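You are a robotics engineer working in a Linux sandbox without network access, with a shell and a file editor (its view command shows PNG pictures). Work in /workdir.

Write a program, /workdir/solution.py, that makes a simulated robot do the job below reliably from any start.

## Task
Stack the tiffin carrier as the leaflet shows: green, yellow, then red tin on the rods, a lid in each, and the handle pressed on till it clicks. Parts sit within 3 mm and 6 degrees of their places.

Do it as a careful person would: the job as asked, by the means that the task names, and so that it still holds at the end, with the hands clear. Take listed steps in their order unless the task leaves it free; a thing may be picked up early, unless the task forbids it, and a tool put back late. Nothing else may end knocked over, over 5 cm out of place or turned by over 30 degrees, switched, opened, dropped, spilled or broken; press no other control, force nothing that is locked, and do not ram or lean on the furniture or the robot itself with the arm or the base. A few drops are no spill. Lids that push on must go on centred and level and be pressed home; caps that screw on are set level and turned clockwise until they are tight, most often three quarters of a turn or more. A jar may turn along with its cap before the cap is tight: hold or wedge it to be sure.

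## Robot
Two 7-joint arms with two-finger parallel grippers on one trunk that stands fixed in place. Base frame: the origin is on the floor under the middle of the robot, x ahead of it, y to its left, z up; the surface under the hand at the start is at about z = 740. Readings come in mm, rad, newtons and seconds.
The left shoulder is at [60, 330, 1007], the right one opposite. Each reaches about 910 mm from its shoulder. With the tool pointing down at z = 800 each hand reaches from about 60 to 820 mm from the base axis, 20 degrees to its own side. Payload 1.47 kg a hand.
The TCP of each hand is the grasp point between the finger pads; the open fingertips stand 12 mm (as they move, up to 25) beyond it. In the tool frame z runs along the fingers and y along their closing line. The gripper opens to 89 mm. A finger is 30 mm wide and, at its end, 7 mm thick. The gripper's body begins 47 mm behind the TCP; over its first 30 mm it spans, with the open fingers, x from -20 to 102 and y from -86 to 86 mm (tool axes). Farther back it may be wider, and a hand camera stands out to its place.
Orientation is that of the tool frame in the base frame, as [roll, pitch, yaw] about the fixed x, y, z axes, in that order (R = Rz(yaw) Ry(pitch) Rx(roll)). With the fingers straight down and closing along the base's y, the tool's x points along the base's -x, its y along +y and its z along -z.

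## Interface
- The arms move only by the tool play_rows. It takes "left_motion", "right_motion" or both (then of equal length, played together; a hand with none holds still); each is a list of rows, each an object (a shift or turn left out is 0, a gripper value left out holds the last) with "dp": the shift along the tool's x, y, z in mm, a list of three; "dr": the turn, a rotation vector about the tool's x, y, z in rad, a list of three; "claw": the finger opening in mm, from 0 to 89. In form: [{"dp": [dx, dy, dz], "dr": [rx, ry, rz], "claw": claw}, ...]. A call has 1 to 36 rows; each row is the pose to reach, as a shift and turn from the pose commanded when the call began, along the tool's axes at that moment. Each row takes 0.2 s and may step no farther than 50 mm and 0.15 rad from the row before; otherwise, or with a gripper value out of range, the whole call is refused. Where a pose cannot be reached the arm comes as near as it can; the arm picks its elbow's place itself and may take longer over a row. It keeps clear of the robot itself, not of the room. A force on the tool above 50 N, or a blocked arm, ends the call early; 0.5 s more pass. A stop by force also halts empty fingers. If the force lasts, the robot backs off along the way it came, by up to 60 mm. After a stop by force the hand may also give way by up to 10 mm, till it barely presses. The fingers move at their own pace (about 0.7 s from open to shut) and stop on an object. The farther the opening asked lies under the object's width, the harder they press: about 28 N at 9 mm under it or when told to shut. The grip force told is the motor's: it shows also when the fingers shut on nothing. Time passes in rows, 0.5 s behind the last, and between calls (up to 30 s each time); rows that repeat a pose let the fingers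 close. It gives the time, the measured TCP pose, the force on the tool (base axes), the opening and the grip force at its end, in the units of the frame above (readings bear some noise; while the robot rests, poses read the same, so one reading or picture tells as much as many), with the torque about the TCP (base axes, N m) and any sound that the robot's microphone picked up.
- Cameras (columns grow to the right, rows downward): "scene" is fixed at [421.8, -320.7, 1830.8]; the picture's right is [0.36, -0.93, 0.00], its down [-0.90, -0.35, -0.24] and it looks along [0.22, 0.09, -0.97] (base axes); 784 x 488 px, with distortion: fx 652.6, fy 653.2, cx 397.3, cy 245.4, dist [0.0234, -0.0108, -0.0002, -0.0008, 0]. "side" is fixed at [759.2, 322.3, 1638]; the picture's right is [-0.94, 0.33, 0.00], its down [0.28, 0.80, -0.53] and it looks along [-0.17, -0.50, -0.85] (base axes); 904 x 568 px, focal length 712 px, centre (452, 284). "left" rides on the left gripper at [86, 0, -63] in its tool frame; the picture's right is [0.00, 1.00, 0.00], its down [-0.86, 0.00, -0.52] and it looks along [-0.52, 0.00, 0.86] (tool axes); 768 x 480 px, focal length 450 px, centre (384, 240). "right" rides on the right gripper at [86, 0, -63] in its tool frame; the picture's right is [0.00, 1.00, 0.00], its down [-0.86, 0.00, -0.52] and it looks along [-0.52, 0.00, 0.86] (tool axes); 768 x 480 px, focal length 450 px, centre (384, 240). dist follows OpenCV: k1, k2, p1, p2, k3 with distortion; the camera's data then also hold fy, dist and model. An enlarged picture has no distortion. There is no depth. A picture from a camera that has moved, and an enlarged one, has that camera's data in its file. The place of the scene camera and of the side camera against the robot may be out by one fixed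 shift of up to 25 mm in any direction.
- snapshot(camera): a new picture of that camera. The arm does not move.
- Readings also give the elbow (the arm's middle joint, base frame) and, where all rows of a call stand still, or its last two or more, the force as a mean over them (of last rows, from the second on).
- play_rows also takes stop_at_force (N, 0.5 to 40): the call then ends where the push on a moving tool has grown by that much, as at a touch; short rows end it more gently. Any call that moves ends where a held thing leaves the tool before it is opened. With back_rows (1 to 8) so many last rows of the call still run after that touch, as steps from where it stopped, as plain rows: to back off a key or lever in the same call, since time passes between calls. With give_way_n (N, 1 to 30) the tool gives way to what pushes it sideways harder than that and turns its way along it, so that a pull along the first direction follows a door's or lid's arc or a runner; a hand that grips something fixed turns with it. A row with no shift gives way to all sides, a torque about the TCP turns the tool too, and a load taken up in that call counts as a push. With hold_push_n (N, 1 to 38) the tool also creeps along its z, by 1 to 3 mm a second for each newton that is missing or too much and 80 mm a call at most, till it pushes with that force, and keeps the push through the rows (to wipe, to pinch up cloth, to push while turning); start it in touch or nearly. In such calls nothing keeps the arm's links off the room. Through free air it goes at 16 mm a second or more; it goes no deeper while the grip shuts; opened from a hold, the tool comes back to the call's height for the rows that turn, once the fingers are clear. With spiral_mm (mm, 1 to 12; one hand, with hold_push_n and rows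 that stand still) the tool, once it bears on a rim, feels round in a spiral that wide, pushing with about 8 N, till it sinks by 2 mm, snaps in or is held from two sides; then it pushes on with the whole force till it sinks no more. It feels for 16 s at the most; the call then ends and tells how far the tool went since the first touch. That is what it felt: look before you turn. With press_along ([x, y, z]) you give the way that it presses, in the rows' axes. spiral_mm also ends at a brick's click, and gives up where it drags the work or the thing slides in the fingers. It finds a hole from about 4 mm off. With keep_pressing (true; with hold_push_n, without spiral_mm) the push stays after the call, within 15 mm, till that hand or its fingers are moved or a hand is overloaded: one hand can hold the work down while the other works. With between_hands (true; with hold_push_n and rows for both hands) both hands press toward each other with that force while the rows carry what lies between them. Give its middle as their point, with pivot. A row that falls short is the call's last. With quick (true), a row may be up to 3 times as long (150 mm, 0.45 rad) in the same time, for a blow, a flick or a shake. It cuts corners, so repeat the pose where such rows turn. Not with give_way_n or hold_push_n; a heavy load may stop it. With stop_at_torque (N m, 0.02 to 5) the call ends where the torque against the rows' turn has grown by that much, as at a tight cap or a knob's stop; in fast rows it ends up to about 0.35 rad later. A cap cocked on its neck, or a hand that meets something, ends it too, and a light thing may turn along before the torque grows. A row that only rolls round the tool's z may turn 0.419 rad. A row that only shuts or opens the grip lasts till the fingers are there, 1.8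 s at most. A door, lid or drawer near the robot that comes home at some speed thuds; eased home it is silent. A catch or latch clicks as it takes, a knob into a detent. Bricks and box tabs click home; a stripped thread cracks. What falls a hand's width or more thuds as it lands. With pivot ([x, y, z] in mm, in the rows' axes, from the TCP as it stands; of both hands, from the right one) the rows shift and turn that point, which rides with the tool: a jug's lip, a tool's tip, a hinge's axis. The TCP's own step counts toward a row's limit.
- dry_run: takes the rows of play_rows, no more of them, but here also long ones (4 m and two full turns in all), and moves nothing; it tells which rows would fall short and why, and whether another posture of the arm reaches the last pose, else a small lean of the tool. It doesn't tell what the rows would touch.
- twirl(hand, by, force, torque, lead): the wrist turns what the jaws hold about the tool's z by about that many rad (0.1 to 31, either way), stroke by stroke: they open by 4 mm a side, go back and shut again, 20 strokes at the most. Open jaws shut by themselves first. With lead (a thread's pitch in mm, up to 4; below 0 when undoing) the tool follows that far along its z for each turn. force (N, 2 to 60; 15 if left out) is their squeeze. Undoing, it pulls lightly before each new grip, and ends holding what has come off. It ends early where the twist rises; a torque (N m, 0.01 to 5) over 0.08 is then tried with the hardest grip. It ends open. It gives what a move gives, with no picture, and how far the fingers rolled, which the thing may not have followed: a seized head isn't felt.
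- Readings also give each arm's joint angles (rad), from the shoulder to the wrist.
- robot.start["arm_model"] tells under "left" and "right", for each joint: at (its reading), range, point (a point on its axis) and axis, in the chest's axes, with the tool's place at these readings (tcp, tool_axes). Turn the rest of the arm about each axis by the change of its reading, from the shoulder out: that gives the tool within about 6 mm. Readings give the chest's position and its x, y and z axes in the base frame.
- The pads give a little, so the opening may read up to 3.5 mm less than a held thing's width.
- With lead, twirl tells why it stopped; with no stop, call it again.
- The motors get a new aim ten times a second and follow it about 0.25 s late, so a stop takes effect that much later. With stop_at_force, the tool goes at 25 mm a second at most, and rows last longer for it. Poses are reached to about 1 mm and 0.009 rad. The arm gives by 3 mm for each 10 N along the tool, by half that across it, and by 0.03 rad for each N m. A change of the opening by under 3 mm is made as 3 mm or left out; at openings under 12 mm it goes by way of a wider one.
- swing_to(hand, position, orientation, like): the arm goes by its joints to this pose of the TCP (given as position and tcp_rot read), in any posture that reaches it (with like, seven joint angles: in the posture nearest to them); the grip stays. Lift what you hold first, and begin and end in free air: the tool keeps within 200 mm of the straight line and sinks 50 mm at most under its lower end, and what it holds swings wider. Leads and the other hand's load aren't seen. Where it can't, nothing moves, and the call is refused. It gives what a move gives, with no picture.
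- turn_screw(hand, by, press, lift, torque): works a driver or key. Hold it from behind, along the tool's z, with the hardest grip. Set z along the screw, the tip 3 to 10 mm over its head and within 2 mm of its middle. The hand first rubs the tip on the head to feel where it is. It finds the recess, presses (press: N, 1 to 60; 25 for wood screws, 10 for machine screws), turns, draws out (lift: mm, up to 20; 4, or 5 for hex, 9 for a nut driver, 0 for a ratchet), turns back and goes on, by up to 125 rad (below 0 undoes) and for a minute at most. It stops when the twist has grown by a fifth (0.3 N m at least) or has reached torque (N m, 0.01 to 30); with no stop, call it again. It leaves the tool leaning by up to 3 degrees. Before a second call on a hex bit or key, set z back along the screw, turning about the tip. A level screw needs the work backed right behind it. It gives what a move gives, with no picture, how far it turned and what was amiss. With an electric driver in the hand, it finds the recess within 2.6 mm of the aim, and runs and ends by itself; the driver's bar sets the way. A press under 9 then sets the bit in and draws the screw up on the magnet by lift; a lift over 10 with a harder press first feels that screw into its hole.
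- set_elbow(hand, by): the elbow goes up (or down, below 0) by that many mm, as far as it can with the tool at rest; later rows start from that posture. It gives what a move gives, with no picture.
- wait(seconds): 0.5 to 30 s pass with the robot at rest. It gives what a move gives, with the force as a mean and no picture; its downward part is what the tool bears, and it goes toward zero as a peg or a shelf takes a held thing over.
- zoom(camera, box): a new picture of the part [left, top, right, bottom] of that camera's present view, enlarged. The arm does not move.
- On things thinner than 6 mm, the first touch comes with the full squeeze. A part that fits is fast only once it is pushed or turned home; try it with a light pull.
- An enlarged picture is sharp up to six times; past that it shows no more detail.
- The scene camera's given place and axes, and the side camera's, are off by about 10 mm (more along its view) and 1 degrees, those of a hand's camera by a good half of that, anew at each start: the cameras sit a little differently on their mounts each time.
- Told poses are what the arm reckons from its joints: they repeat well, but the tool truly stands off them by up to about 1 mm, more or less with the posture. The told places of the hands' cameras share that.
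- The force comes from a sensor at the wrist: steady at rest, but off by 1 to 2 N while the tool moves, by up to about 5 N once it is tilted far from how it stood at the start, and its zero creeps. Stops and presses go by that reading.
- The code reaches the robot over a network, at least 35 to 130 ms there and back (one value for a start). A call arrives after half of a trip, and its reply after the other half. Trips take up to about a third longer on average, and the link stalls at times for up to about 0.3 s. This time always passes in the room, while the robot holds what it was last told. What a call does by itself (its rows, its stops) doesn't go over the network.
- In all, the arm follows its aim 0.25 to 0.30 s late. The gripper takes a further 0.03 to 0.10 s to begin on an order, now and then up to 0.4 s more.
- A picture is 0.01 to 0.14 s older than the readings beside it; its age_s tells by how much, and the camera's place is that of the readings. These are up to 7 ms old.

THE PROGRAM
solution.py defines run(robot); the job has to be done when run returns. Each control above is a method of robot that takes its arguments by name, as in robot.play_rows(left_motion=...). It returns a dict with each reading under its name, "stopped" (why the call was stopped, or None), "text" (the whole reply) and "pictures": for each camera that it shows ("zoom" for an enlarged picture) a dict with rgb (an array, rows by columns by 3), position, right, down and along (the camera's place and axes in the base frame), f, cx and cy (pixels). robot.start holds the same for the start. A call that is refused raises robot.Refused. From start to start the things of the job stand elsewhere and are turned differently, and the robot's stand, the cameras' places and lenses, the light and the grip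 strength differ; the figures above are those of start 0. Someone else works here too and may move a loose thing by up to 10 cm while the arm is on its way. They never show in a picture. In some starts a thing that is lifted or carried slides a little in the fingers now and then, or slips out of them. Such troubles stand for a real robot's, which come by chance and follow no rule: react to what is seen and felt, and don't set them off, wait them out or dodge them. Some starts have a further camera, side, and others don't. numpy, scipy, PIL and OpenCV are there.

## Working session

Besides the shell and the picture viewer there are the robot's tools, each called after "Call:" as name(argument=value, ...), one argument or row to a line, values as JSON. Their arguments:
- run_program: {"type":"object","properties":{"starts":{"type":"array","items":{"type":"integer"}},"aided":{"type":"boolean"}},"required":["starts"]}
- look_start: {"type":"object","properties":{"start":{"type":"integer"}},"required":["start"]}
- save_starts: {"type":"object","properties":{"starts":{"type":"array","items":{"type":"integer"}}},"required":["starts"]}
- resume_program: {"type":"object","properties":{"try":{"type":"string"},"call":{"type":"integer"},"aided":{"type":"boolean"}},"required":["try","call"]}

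Start 0 reads:
clock: 0.0
left_position: [390.1, 37.2, 1094.5]
left_tcp_rot: [3.141, 0.0, 3.141]
left_ft_force: [0.0, 0.0, 0.0]
left_ft_torque: [0.0, 0.0, 0.0]
left_finger_gap: 88.8
left_grip_force: 0.0
left_joint angles: [0.621, -0.124, 0.098, 1.812, 0.012, 1.454, -2.426]
left_elbow: [70.0, 316.9, 1304.1]
right_position: [463.8, -306.9, 1010.6]
right_tcp_rot: [-3.14, -0.002, 3.14]
right_ft_force: [0.0, 0.0, 0.0]
right_ft_torque: [0.0, 0.0, 0.0]
right_finger_gap: 88.8
right_grip_force: 0.0
right_joint angles: [1.229, -0.492, -0.984, 2.149, -0.422, 1.307, -2.717]
right_elbow: [63.0, -451.1, 1279.0]
chest position: [0.0, -0.0, 1006.9]
chest axes: [[1.0, -0.0002, 0.0], [0.0002, 1.0, 0.0], [0.0, 0.0, 1.0]]
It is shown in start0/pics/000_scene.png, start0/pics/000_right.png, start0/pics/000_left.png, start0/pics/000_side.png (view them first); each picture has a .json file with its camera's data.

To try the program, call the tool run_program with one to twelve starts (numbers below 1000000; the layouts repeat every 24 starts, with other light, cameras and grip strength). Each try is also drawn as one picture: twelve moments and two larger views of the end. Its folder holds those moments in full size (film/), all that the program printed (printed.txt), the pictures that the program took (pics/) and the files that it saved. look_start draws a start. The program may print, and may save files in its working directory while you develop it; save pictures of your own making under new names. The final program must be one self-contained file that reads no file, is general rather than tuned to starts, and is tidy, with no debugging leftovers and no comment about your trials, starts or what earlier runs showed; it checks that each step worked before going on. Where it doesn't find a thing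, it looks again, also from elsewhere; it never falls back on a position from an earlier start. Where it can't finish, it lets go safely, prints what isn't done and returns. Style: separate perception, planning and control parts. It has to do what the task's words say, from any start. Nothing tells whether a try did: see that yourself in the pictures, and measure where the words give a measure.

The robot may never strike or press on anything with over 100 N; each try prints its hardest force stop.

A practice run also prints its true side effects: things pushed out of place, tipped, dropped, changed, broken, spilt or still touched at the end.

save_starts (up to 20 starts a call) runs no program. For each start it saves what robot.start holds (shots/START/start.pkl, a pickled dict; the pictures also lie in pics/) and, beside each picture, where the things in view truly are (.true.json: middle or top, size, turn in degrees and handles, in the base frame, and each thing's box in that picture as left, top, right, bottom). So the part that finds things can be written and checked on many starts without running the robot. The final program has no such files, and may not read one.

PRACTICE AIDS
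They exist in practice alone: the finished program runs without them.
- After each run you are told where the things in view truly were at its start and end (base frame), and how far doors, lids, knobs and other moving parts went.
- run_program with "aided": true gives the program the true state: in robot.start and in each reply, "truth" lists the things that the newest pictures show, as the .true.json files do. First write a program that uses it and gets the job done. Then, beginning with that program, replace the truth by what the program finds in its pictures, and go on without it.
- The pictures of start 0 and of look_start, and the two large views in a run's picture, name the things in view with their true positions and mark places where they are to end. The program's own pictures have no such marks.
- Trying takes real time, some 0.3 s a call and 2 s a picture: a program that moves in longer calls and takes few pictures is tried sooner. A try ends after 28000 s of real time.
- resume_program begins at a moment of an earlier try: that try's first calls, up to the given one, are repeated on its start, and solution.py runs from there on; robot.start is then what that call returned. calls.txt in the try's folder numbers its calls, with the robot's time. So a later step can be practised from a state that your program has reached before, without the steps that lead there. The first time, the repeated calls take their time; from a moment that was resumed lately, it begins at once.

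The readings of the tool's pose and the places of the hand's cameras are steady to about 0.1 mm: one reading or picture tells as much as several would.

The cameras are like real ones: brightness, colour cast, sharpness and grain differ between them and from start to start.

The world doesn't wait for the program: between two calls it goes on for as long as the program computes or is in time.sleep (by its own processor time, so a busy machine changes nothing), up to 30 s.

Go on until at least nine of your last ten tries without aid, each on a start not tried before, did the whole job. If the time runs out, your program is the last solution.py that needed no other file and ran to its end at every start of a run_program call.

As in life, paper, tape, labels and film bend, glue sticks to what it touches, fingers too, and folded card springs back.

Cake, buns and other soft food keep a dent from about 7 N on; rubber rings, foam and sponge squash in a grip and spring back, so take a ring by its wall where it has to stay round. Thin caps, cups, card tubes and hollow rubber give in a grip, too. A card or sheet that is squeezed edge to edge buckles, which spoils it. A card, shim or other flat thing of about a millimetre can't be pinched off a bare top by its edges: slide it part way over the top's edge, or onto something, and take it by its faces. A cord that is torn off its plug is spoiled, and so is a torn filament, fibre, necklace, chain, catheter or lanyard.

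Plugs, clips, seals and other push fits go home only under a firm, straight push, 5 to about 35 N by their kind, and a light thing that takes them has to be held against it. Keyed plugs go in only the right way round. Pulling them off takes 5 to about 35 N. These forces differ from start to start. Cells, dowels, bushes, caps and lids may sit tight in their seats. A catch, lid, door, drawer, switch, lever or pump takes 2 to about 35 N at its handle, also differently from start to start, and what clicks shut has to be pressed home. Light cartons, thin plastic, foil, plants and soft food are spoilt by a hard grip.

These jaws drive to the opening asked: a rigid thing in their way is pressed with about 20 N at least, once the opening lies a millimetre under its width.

```bash
cd /workdir; ls -laR . | head -60; cat start0/pics/*.json; nproc; python3 -c "import cv2,scipy,numpy;print(cv2.__version__,scipy.__version__,numpy.__version__)"
```

```text
.:
total 16
drwxr-xr-x  4 agent agent 4096 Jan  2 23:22 .
drwxr-xr-x 22 root  root  4096 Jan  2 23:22 ..
drwxr-xr-x  2 agent agent 4096 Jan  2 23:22 pics
drwxr-xr-x  3 agent agent 4096 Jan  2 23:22 start0

./pics:
total 8
drwxr-xr-x 2 agent agent 4096 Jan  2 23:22 .
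drwxr-xr-x 4 agent agent 4096 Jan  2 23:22 ..

./start0:
total 12
drwxr-xr-x 3 agent agent 4096 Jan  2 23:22 .
drwxr-xr-x 4 agent agent 4096 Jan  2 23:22 ..
drwxr-xr-x 2 agent agent 4096 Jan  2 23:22 pics

./start0/pics:
total 1960
drwxr-xr-x 2 agent agent   4096 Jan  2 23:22 .
drwxr-xr-x 3 agent agent   4096 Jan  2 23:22 ..
-rw-r--r-- 1 agent agent    190 Jan  1  1970 000_left.json
-rw-r--r-- 1 agent agent 454972 Jan  1  1970 000_left.png
-rw-r--r-- 1 agent agent    196 Jan  1  1970 000_right.json
-rw-r--r-- 1 agent agent 384254 Jan  1  1970 000_right.png
-rw-r--r-- 1 agent agent    277 Jan  1  1970 000_scene.json
-rw-r--r-- 1 agent agent 507728 Jan  1  1970 000_scene.png
-rw-r--r-- 1 agent agent    196 Jan  1  1970 000_side.json
-rw-r--r-- 1 agent agent 628528 Jan  1  1970 000_side.png
{"position": [303.4, 38.4, 1158.5], "right": [0.0002, 1.0, 0.002], "down": [0.8562, -0.0011, 0.5166], "along": [0.5166, 0.0015, -0.8562], "f": 449.7, "cx": 384.0, "cy": 240.0, "age_s": 0.11}{"position": [378.3, -306.2, 1074.6], "right": [0.0022, 1.0, -0.0002], "down": [0.8565, -0.0017, 0.5162], "along": [0.5162, -0.0013, -0.8565], "f": 449.7, "cx": 384.0, "cy": 240.0, "age_s": 0.123}{"position": [421.8, -320.7, 1830.8], "right": [0.3641, -0.9314, 0.0], "down": [-0.9048, -0.3537, -0.2372], "along": [0.2209, 0.0864, -0.9715], "f": 652.6, "cx": 397.3, "cy": 245.4, "fy": 653.2, "dist": [0.0234, -0.0108, -0.0002, -0.0008, 0], "model": "radial", "age_s": 0.133}{"position": [759.2, 322.3, 1638.0], "right": [-0.9447, 0.3279, 0.0], "down": [0.2783, 0.8016, -0.5291], "along": [-0.1735, -0.4999, -0.8486], "f": 712.3, "cx": 452.0, "cy": 284.0, "age_s": 0.135}2
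4.12.0 1.16.1 2.3.5
```

View /workdir/start0/pics/000_scene.png

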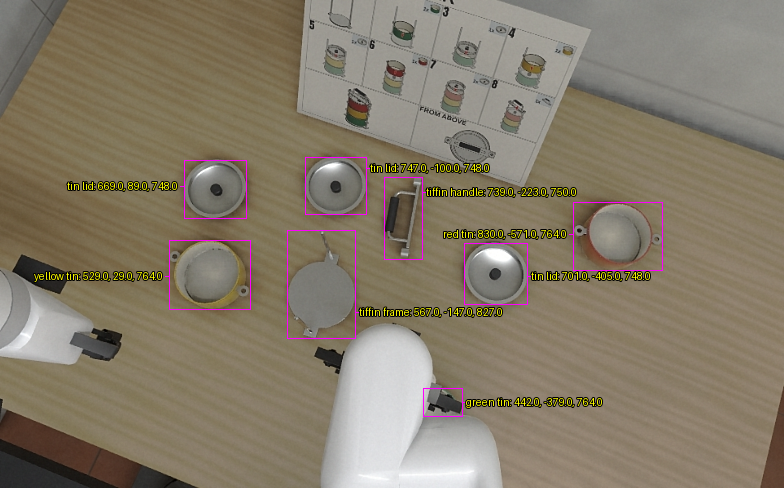

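View /workdir/start0/pics/000_right.png

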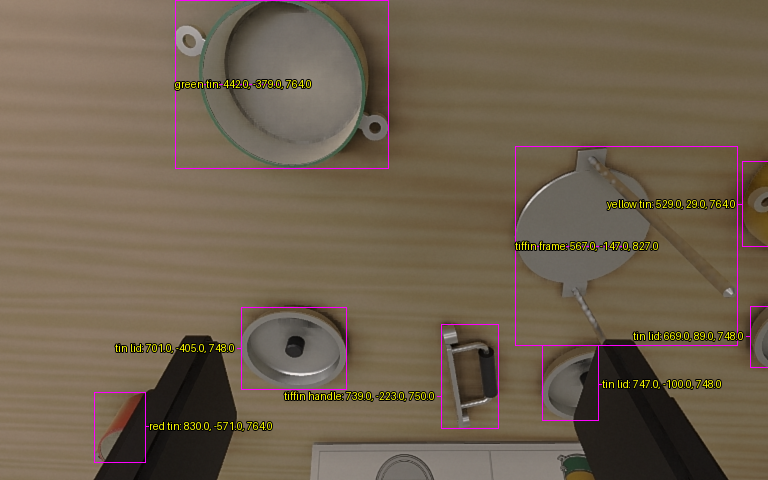

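View /workdir/start0/pics/000_left.png

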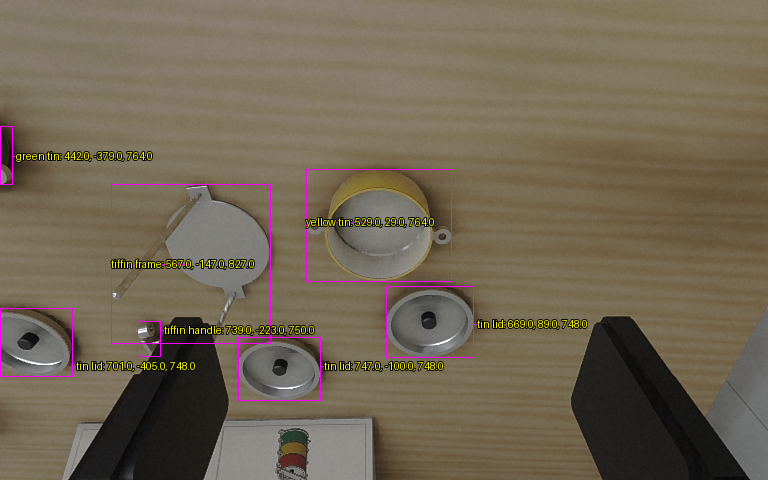

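View /workdir/start0/pics/000_side.png

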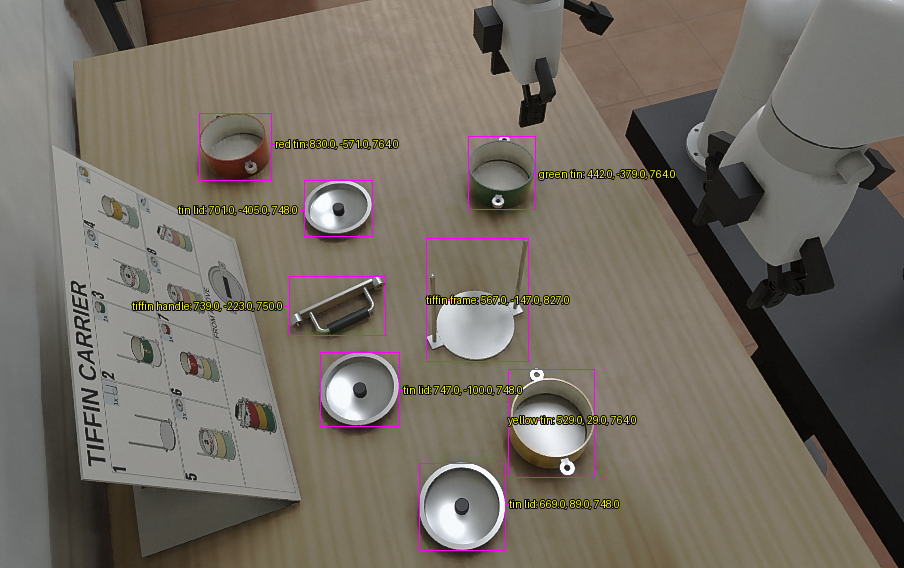

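Call:
save_starts(
  starts=[0,1,2,3,4,5,6,7,8,9,10,11],
)

```text
shots/0: start.pkl, pics/000_scene.true.json, pics/000_right.true.json, pics/000_left.true.json, pics/000_side.true.json
shots/1: start.pkl, pics/000_scene.true.json, pics/000_right.true.json, pics/000_left.true.json, pics/000_side.true.json
shots/2: start.pkl, pics/000_scene.true.json, pics/000_right.true.json, pics/000_left.true.json, pics/000_side.true.json
shots/3: start.pkl, pics/000_scene.true.json, pics/000_right.true.json, pics/000_left.true.json, pics/000_side.true.json
shots/4: start.pkl, pics/000_scene.true.json, pics/000_right.true.json, pics/000_left.true.json, pics/000_side.true.json
shots/5: start.pkl, pics/000_scene.true.json, pics/000_right.true.json, pics/000_left.true.json, pics/000_side.true.json
shots/6: start.pkl, pics/000_scene.true.json, pics/000_right.true.json, pics/000_left.true.json, pics/000_side.true.json
shots/7: start.pkl, pics/000_scene.true.json, pics/000_right.true.json, pics/000_left.true.json, pics/000_side.true.json
shots/8: start.pkl, pics/000_scene.true.json, pics/000_right.true.json, pics/000_left.true.json, pics/000_side.true.json
shots/9: start.pkl, pics/000_scene.true.json, pics/000_right.true.json, pics/000_left.true.json, pics/000_side.true.json
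shots/10: start.pkl, pics/000_scene.true.json, pics/000_right.true.json, pics/000_left.true.json, pics/000_side.true.json
shots/11: start.pkl, pics/000_scene.true.json, pics/000_right.true.json, pics/000_left.true.json, pics/000_side.true.json
```

```bash
cd /workdir; ls -R shots/0; cat shots/0/pics/000_side.true.json; echo; python3 -c "
import pickle
d=pickle.load(open('shots/0/start.pkl','rb'))
for k,v in d.items():
    if k=='pictures':
        for c,p in v.items(): print(c,{a:(b if a!='rgb' else b.shape) for a,b in p.items()})
    else: print(k,repr(v))
"
```

```text
shots/0:
pics
start.pkl

shots/0/pics:
000_left.json
000_left.png
000_left.true.json
000_right.json
000_right.png
000_right.true.json
000_scene.json
000_scene.png
000_scene.true.json
000_side.json
000_side.png
000_side.true.json
{"time_s": 0.0, "things": [{"name": "tiffin frame", "centre": [567.0, -147.0, 827.0], "size": [144.0, 112.0, 174.0], "yaw": 6.0, "tilt": 0, "foot_top_z": [740.0, 914.0], "box": [426, 238, 528, 361]}, {"name": "green tin", "centre": [442.0, -379.0, 764.0], "size": [145.0, 104.0, 48.0], "yaw": 65.0, "tilt": 0, "foot_top_z": [740.0, 788.0], "box": [468, 136, 535, 209]}, {"name": "tin lid", "centre": [669.0, 89.0, 748.0], "size": [104.0, 104.0, 17.0], "yaw": -75.0, "tilt": 0, "foot_top_z": [740.0, 757.0], "box": [419, 463, 505, 550]}, {"name": "yellow tin", "centre": [529.0, 29.0, 764.0], "size": [145.0, 104.0, 48.0], "yaw": 85.0, "tilt": 0, "foot_top_z": [740.0, 788.0], "box": [508, 369, 594, 477]}, {"name": "tin lid", "centre": [701.0, -405.0, 748.0], "size": [104.0, 104.0, 17.0], "yaw": -1.0, "tilt": 0, "foot_top_z": [740.0, 757.0], "box": [304, 180, 372, 236]}, {"name": "red tin", "centre": [830.0, -571.0, 764.0], "size": [145.0, 104.0, 48.0], "yaw": 104.0, "tilt": 0, "foot_top_z":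 [740.0, 788.0], "box": [199, 113, 271, 180]}, {"name": "tin lid", "centre": [747.0, -100.0, 748.0], "size": [104.0, 104.0, 17.0], "yaw": -110.0, "tilt": 0, "foot_top_z": [740.0, 757.0], "box": [320, 352, 399, 426]}, {"name": "tiffin handle", "centre": [739.0, -223.0, 750.0], "size": [145.0, 24.0, 48.0], "yaw": -169.0, "tilt": 96, "foot_top_z": [735.0, 764.0], "box": [289, 276, 385, 335]}]}
stopped None
text 'clock: 0.0\nleft_position: [390.1, 37.2, 1094.5]\nleft_tcp_rot: [3.141, 0.0, 3.141]\nleft_ft_force: [0.0, 0.0, 0.0]\nleft_ft_torque: [0.0, 0.0, 0.0]\nleft_finger_gap: 88.8\nleft_grip_force: 0.0\nleft_joint angles: [0.621, -0.124, 0.098, 1.812, 0.012, 1.454, -2.426]\nleft_elbow: [70.0, 316.9, 1304.1]\nright_position: [463.8, -306.9, 1010.6]\nright_tcp_rot: [-3.14, -0.002, 3.14]\nright_ft_force: [0.0, 0.0, 0.0]\nright_ft_torque: [0.0, 0.0, 0.0]\nright_finger_gap: 88.8\nright_grip_force: 0.0\nright_joint angles: [1.229, -0.492, -0.984, 2.149, -0.422, 1.307, -2.717]\nright_elbow: [63.0, -451.1, 1279.0]\nchest position: [0.0, -0.0, 1006.9]\nchest axes: [[1.0, -0.0002, 0.0], [0.0002, 1.0, 0.0], [0.0, 0.0, 1.0]]'
clock 0.0
left_position [390.1, 37.2, 1094.5]
left_tcp_rot [3.141, 0.0, 3.141]
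left_ft_force [0.0, 0.0, 0.0]
left_ft_torque [0.0, 0.0, 0.0]
left_finger_gap 88.8
left_grip_force 0.0
left_joint angles [0.621, -0.124, 0.098, 1.812, 0.012, 1.454, -2.426]
left_elbow [70.0, 316.9, 1304.1]
right_position [463.8, -306.9, 1010.6]
right_tcp_rot [-3.14, -0.002, 3.14]
right_ft_force [0.0, 0.0, 0.0]
right_ft_torque [0.0, 0.0, 0.0]
right_finger_gap 88.8
right_grip_force 0.0
right_joint angles [1.229, -0.492, -0.984, 2.149, -0.422, 1.307, -2.717]
right_elbow [63.0, -451.1, 1279.0]
chest position [0.0, -0.0, 1006.9]
chest axes [[1.0, -0.0002, 0.0], [0.0002, 1.0, 0.0], [0.0, 0.0, 1.0]]
scene {'position': array([ 421.8, -320.7, 1830.8]), 'right': array([ 0.3641, -0.9314,  0.    ]), 'down': array([-0.9048, -0.3537, -0.2372]), 'along': array([ 0.2209,  0.0864, -0.9715]), 'f': 652.6, 'cx': 397.3, 'cy': 245.4, 'fy': 653.2, 'dist': array([ 0.0234, -0.0108, -0.0002, -0.0008,  0.    ]), 'model': 'radial', 'age_s': 0.133, 'rgb': (488, 784, 3)}
right {'position': array([ 378.3, -306.2, 1074.6]), 'right': array([ 2.2e-03,  1.0e+00, -2.0e-04]), 'down': array([ 0.8565, -0.0017,  0.5162]), 'along': array([ 0.5162, -0.0013, -0.8565]), 'f': 449.7, 'cx': 384.0, 'cy': 240.0, 'age_s': 0.123, 'rgb': (480, 768, 3)}
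left {'position': array([ 303.4,   38.4, 1158.5]), 'right': array([2.e-04, 1.e+00, 2.e-03]), 'down': array([ 0.8562, -0.0011,  0.5166]), 'along': array([ 0.5166,  0.0015, -0.8562]), 'f': 449.7, 'cx': 384.0, 'cy': 240.0, 'age_s': 0.11, 'rgb': (480, 768, 3)}
side {'position': array([ 759.2,  322.3, 1638. ]), 'right': array([-0.9447,  0.3279,  0.    ]), 'down': array([ 0.2783,  0.8016, -0.5291]), 'along': array([-0.1735, -0.4999, -0.8486]), 'f': 712.3, 'cx': 452.0, 'cy': 284.0, 'age_s': 0.135, 'rgb': (568, 904, 3)}
arm_model {'left': {'at': [0.62081, -0.12392, 0.09687, 1.81078, 0.01204, 1.45456, -2.42618], 'range': [[-3.05433, 3.05433], [-2.02458, 2.05949], [-3.05433, 3.05433], [-0.05236, 3.15905], [-3.05433, 3.05433], [-1.65806, 3.10669], [-3.05433, 3.05433]], 'point': [[60.0, 330.0, 0.0], [60.0, 330.0, 0.0], [30.5, 351.1, 290.8], [69.7, 316.8, 297.2], [332.7, 87.0, 334.3], [332.7, 87.0, 334.3], [390.0, 37.2, 237.3]], 'axis': [[0.0, 0.0, -1.0], [0.5817, 0.8134, 0.0], [0.1006, -0.0719, -0.9923], [0.657, 0.7538, 0.012], [-0.7496, 0.6516, 0.1163], [0.656, 0.7547, 0.0], [0.0002, -0.0002, 1.0]], 'slides': [False, False, False, False, False, False, False], 'tcp': [390.0, 37.2, 87.5], 'tool_axes': [[-1.0, 0.0001, 0.0002], [0.0001, 1.0, 0.0002], [-0.0002, 0.0002, -1.0]]}, 'right': {'at': [1.22924, -0.49218, -0.98419, 2.14815, -0.42185, 1.3076, -2.718], 'range': [[-3.05433, 3.05433], [-2.02458, 2.05949], [-3.05433, 3.05433], [-0.05236, 3.15905], [-3.05433, 3.05433], [-1.65806, 3.10669], [-3.05433, 3.05433]], 'point': [[60.0, -330.0, 0.0], [60.0, -330.0, 0.0], [13.6, -460.5, 258.2], [63.4, -451.0, 271.9], [394.9, -337.1, 250.6], [394.9, -337.1, 250.6], [464.2, -306.2, 153.4]], 'axis': [[0.0, 0.0, 1.0], [-0.9423, 0.3349, 0.0], [-0.1583, -0.4453, 0.8813], [-0.2758, 0.8769, 0.3936], [0.8808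, 0.3945, -0.2618], [-0.4092, 0.9124, -0.0017], [-0.0009, -0.0022, -1.0]], 'slides': [False, False, False, False, False, False, False], 'tcp': [464.0, -306.6, 3.6], 'tool_axes': [[-1.0, 0.002, 0.0009], [0.002, 1.0, -0.0022], [-0.0009, -0.0022, -1.0]]}}
```

```bash
cd /workdir; python3 -c "
import cv2,numpy as np,pickle
for cam,name in (('scene','m_scene'),):
  for k in range(2):
    ims=[pickle.load(open(f'shots/{i}/start.pkl','rb'))['pictures'][cam]['rgb'][:,:,::-1] for i in range(6*k,6*k+6)]
    print([i.shape for i in ims])
    ims=[cv2.resize(i,(784,488)) for i in ims]
    m=np.vstack([np.hstack(ims[i:i+2]) for i in range(0,6,2)])
    cv2.imwrite(f'pics/{name}{k}.png',m)
"
```

```text
[(488, 784, 3), (488, 784, 3), (488, 784, 3), (488, 784, 3), (488, 784, 3), (488, 784, 3)]
[(488, 784, 3), (488, 784, 3), (488, 784, 3), (488, 784, 3), (488, 784, 3), (488, 784, 3)]
```

View /workdir/pics/m_scene0.png

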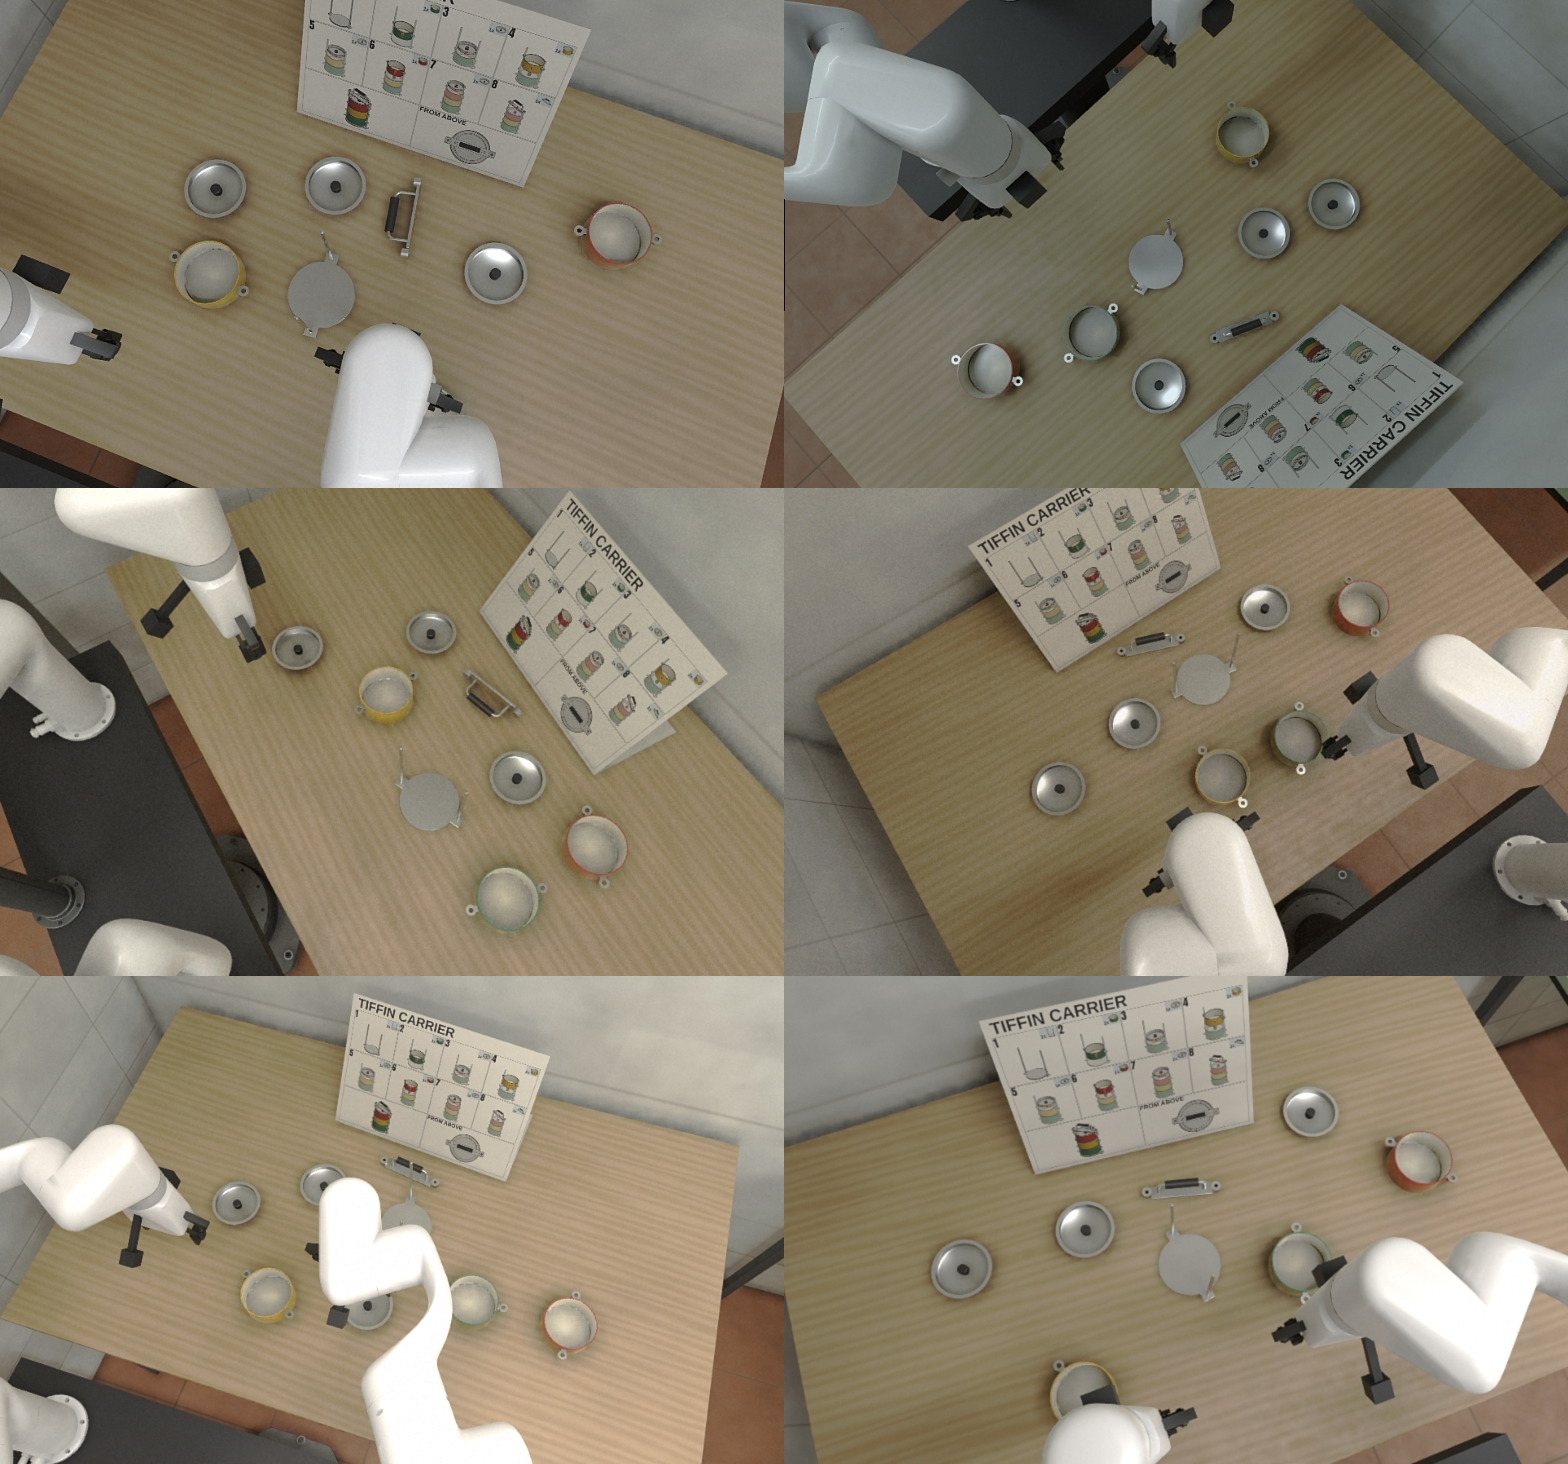

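View /workdir/pics/m_scene1.png

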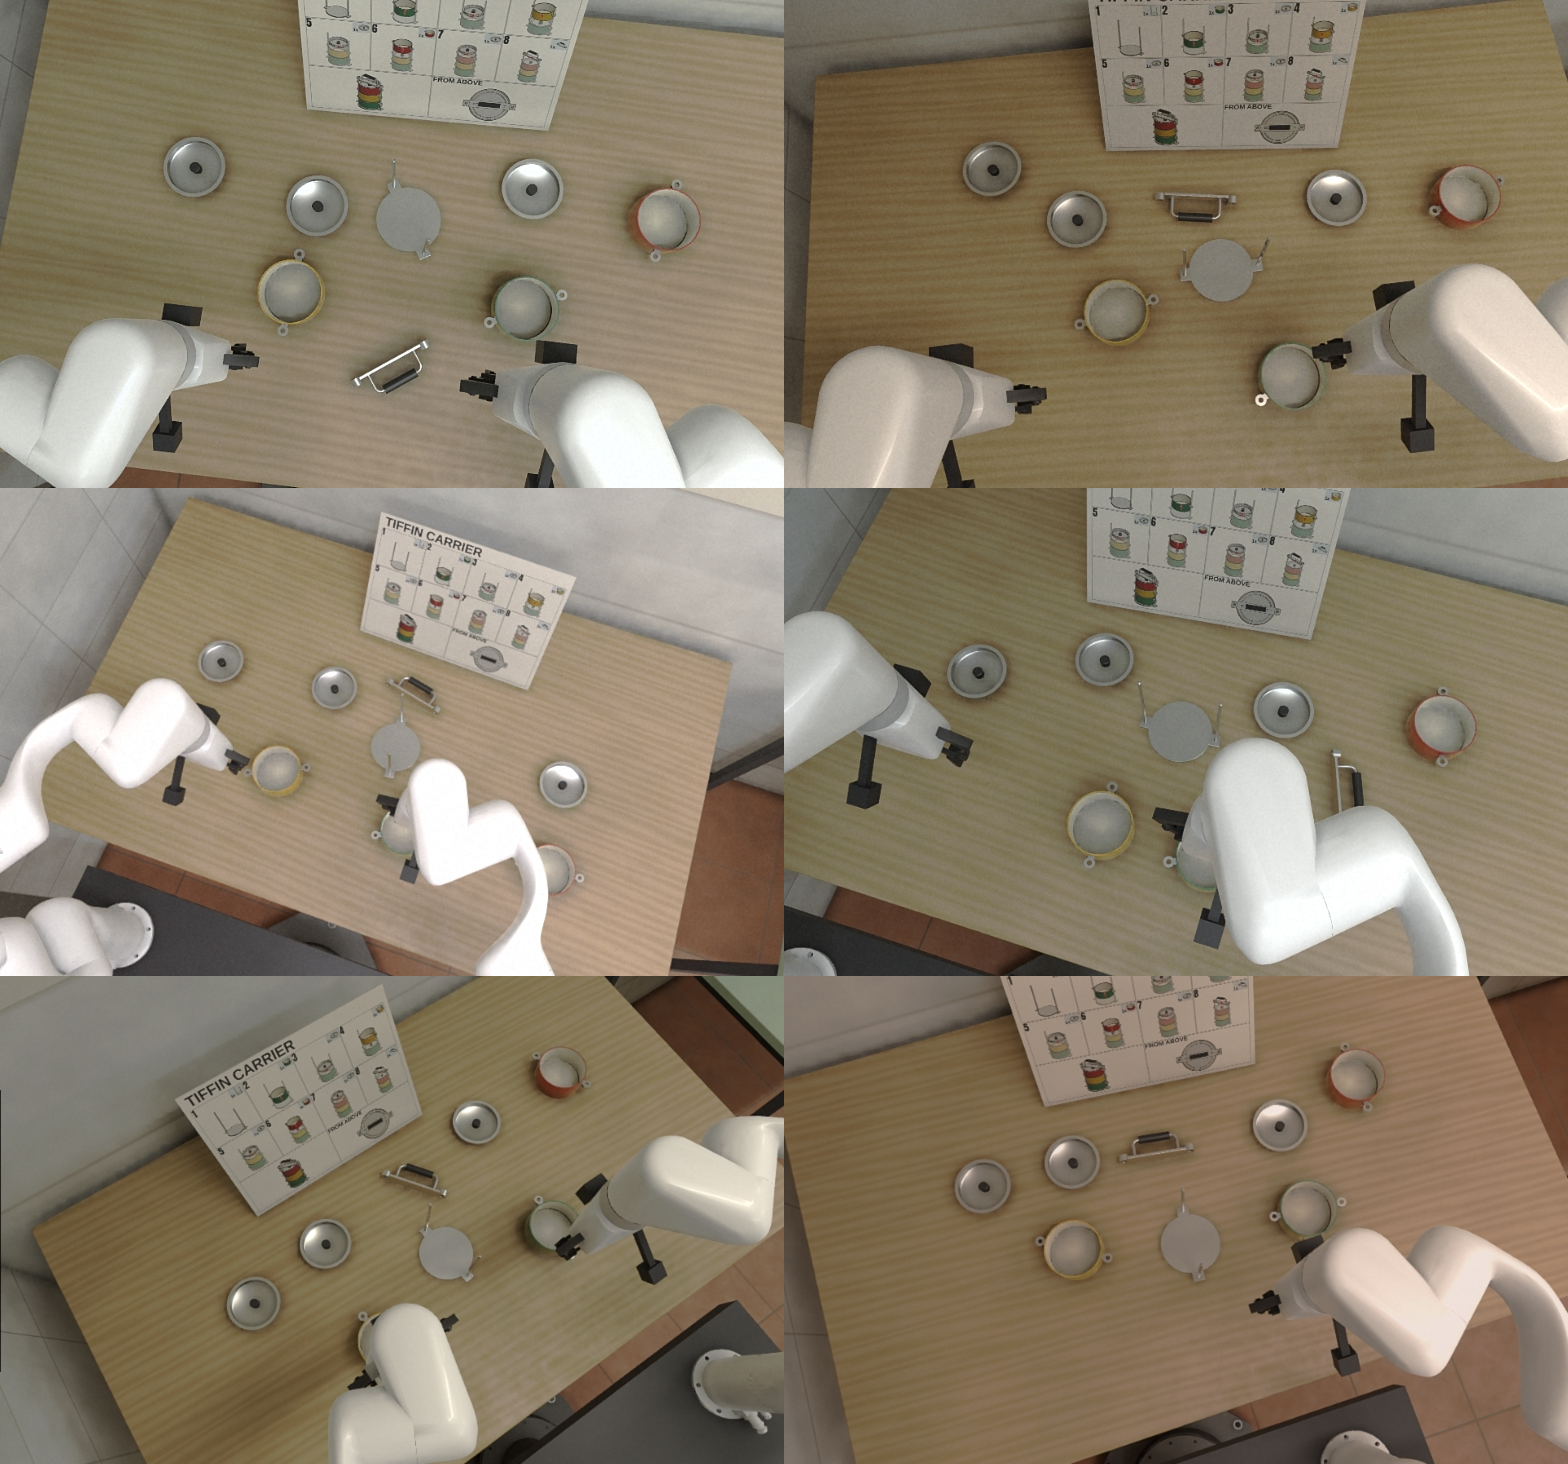

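Call:
save_starts(
  starts=[12,13,14,15,16,17,18,19,20,21,22,23],
)

```text
shots/12: start.pkl, pics/000_scene.true.json, pics/000_right.true.json, pics/000_left.true.json, pics/000_side.true.json
shots/13: start.pkl, pics/000_scene.true.json, pics/000_right.true.json, pics/000_left.true.json, pics/000_side.true.json
shots/14: start.pkl, pics/000_scene.true.json, pics/000_right.true.json, pics/000_left.true.json, pics/000_side.true.json
shots/15: start.pkl, pics/000_scene.true.json, pics/000_right.true.json, pics/000_left.true.json, pics/000_side.true.json
shots/16: start.pkl, pics/000_scene.true.json, pics/000_right.true.json, pics/000_left.true.json, pics/000_side.true.json
shots/17: start.pkl, pics/000_scene.true.json, pics/000_right.true.json, pics/000_left.true.json, pics/000_side.true.json
shots/18: start.pkl, pics/000_scene.true.json, pics/000_right.true.json, pics/000_left.true.json, pics/000_side.true.json
shots/19: start.pkl, pics/000_scene.true.json, pics/000_right.true.json, pics/000_left.true.json, pics/000_side.true.json
shots/20: start.pkl, pics/000_scene.true.json, pics/000_right.true.json, pics/000_left.true.json, pics/000_side.true.json
shots/21: start.pkl, pics/000_scene.true.json, pics/000_right.true.json, pics/000_left.true.json, pics/000_side.true.json
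shots/22: start.pkl, pics/000_scene.true.json, pics/000_right.true.json, pics/000_left.true.json, pics/000_side.true.json
shots/23: start.pkl, pics/000_scene.true.json, pics/000_right.true.json, pics/000_left.true.json, pics/000_side.true.json
```

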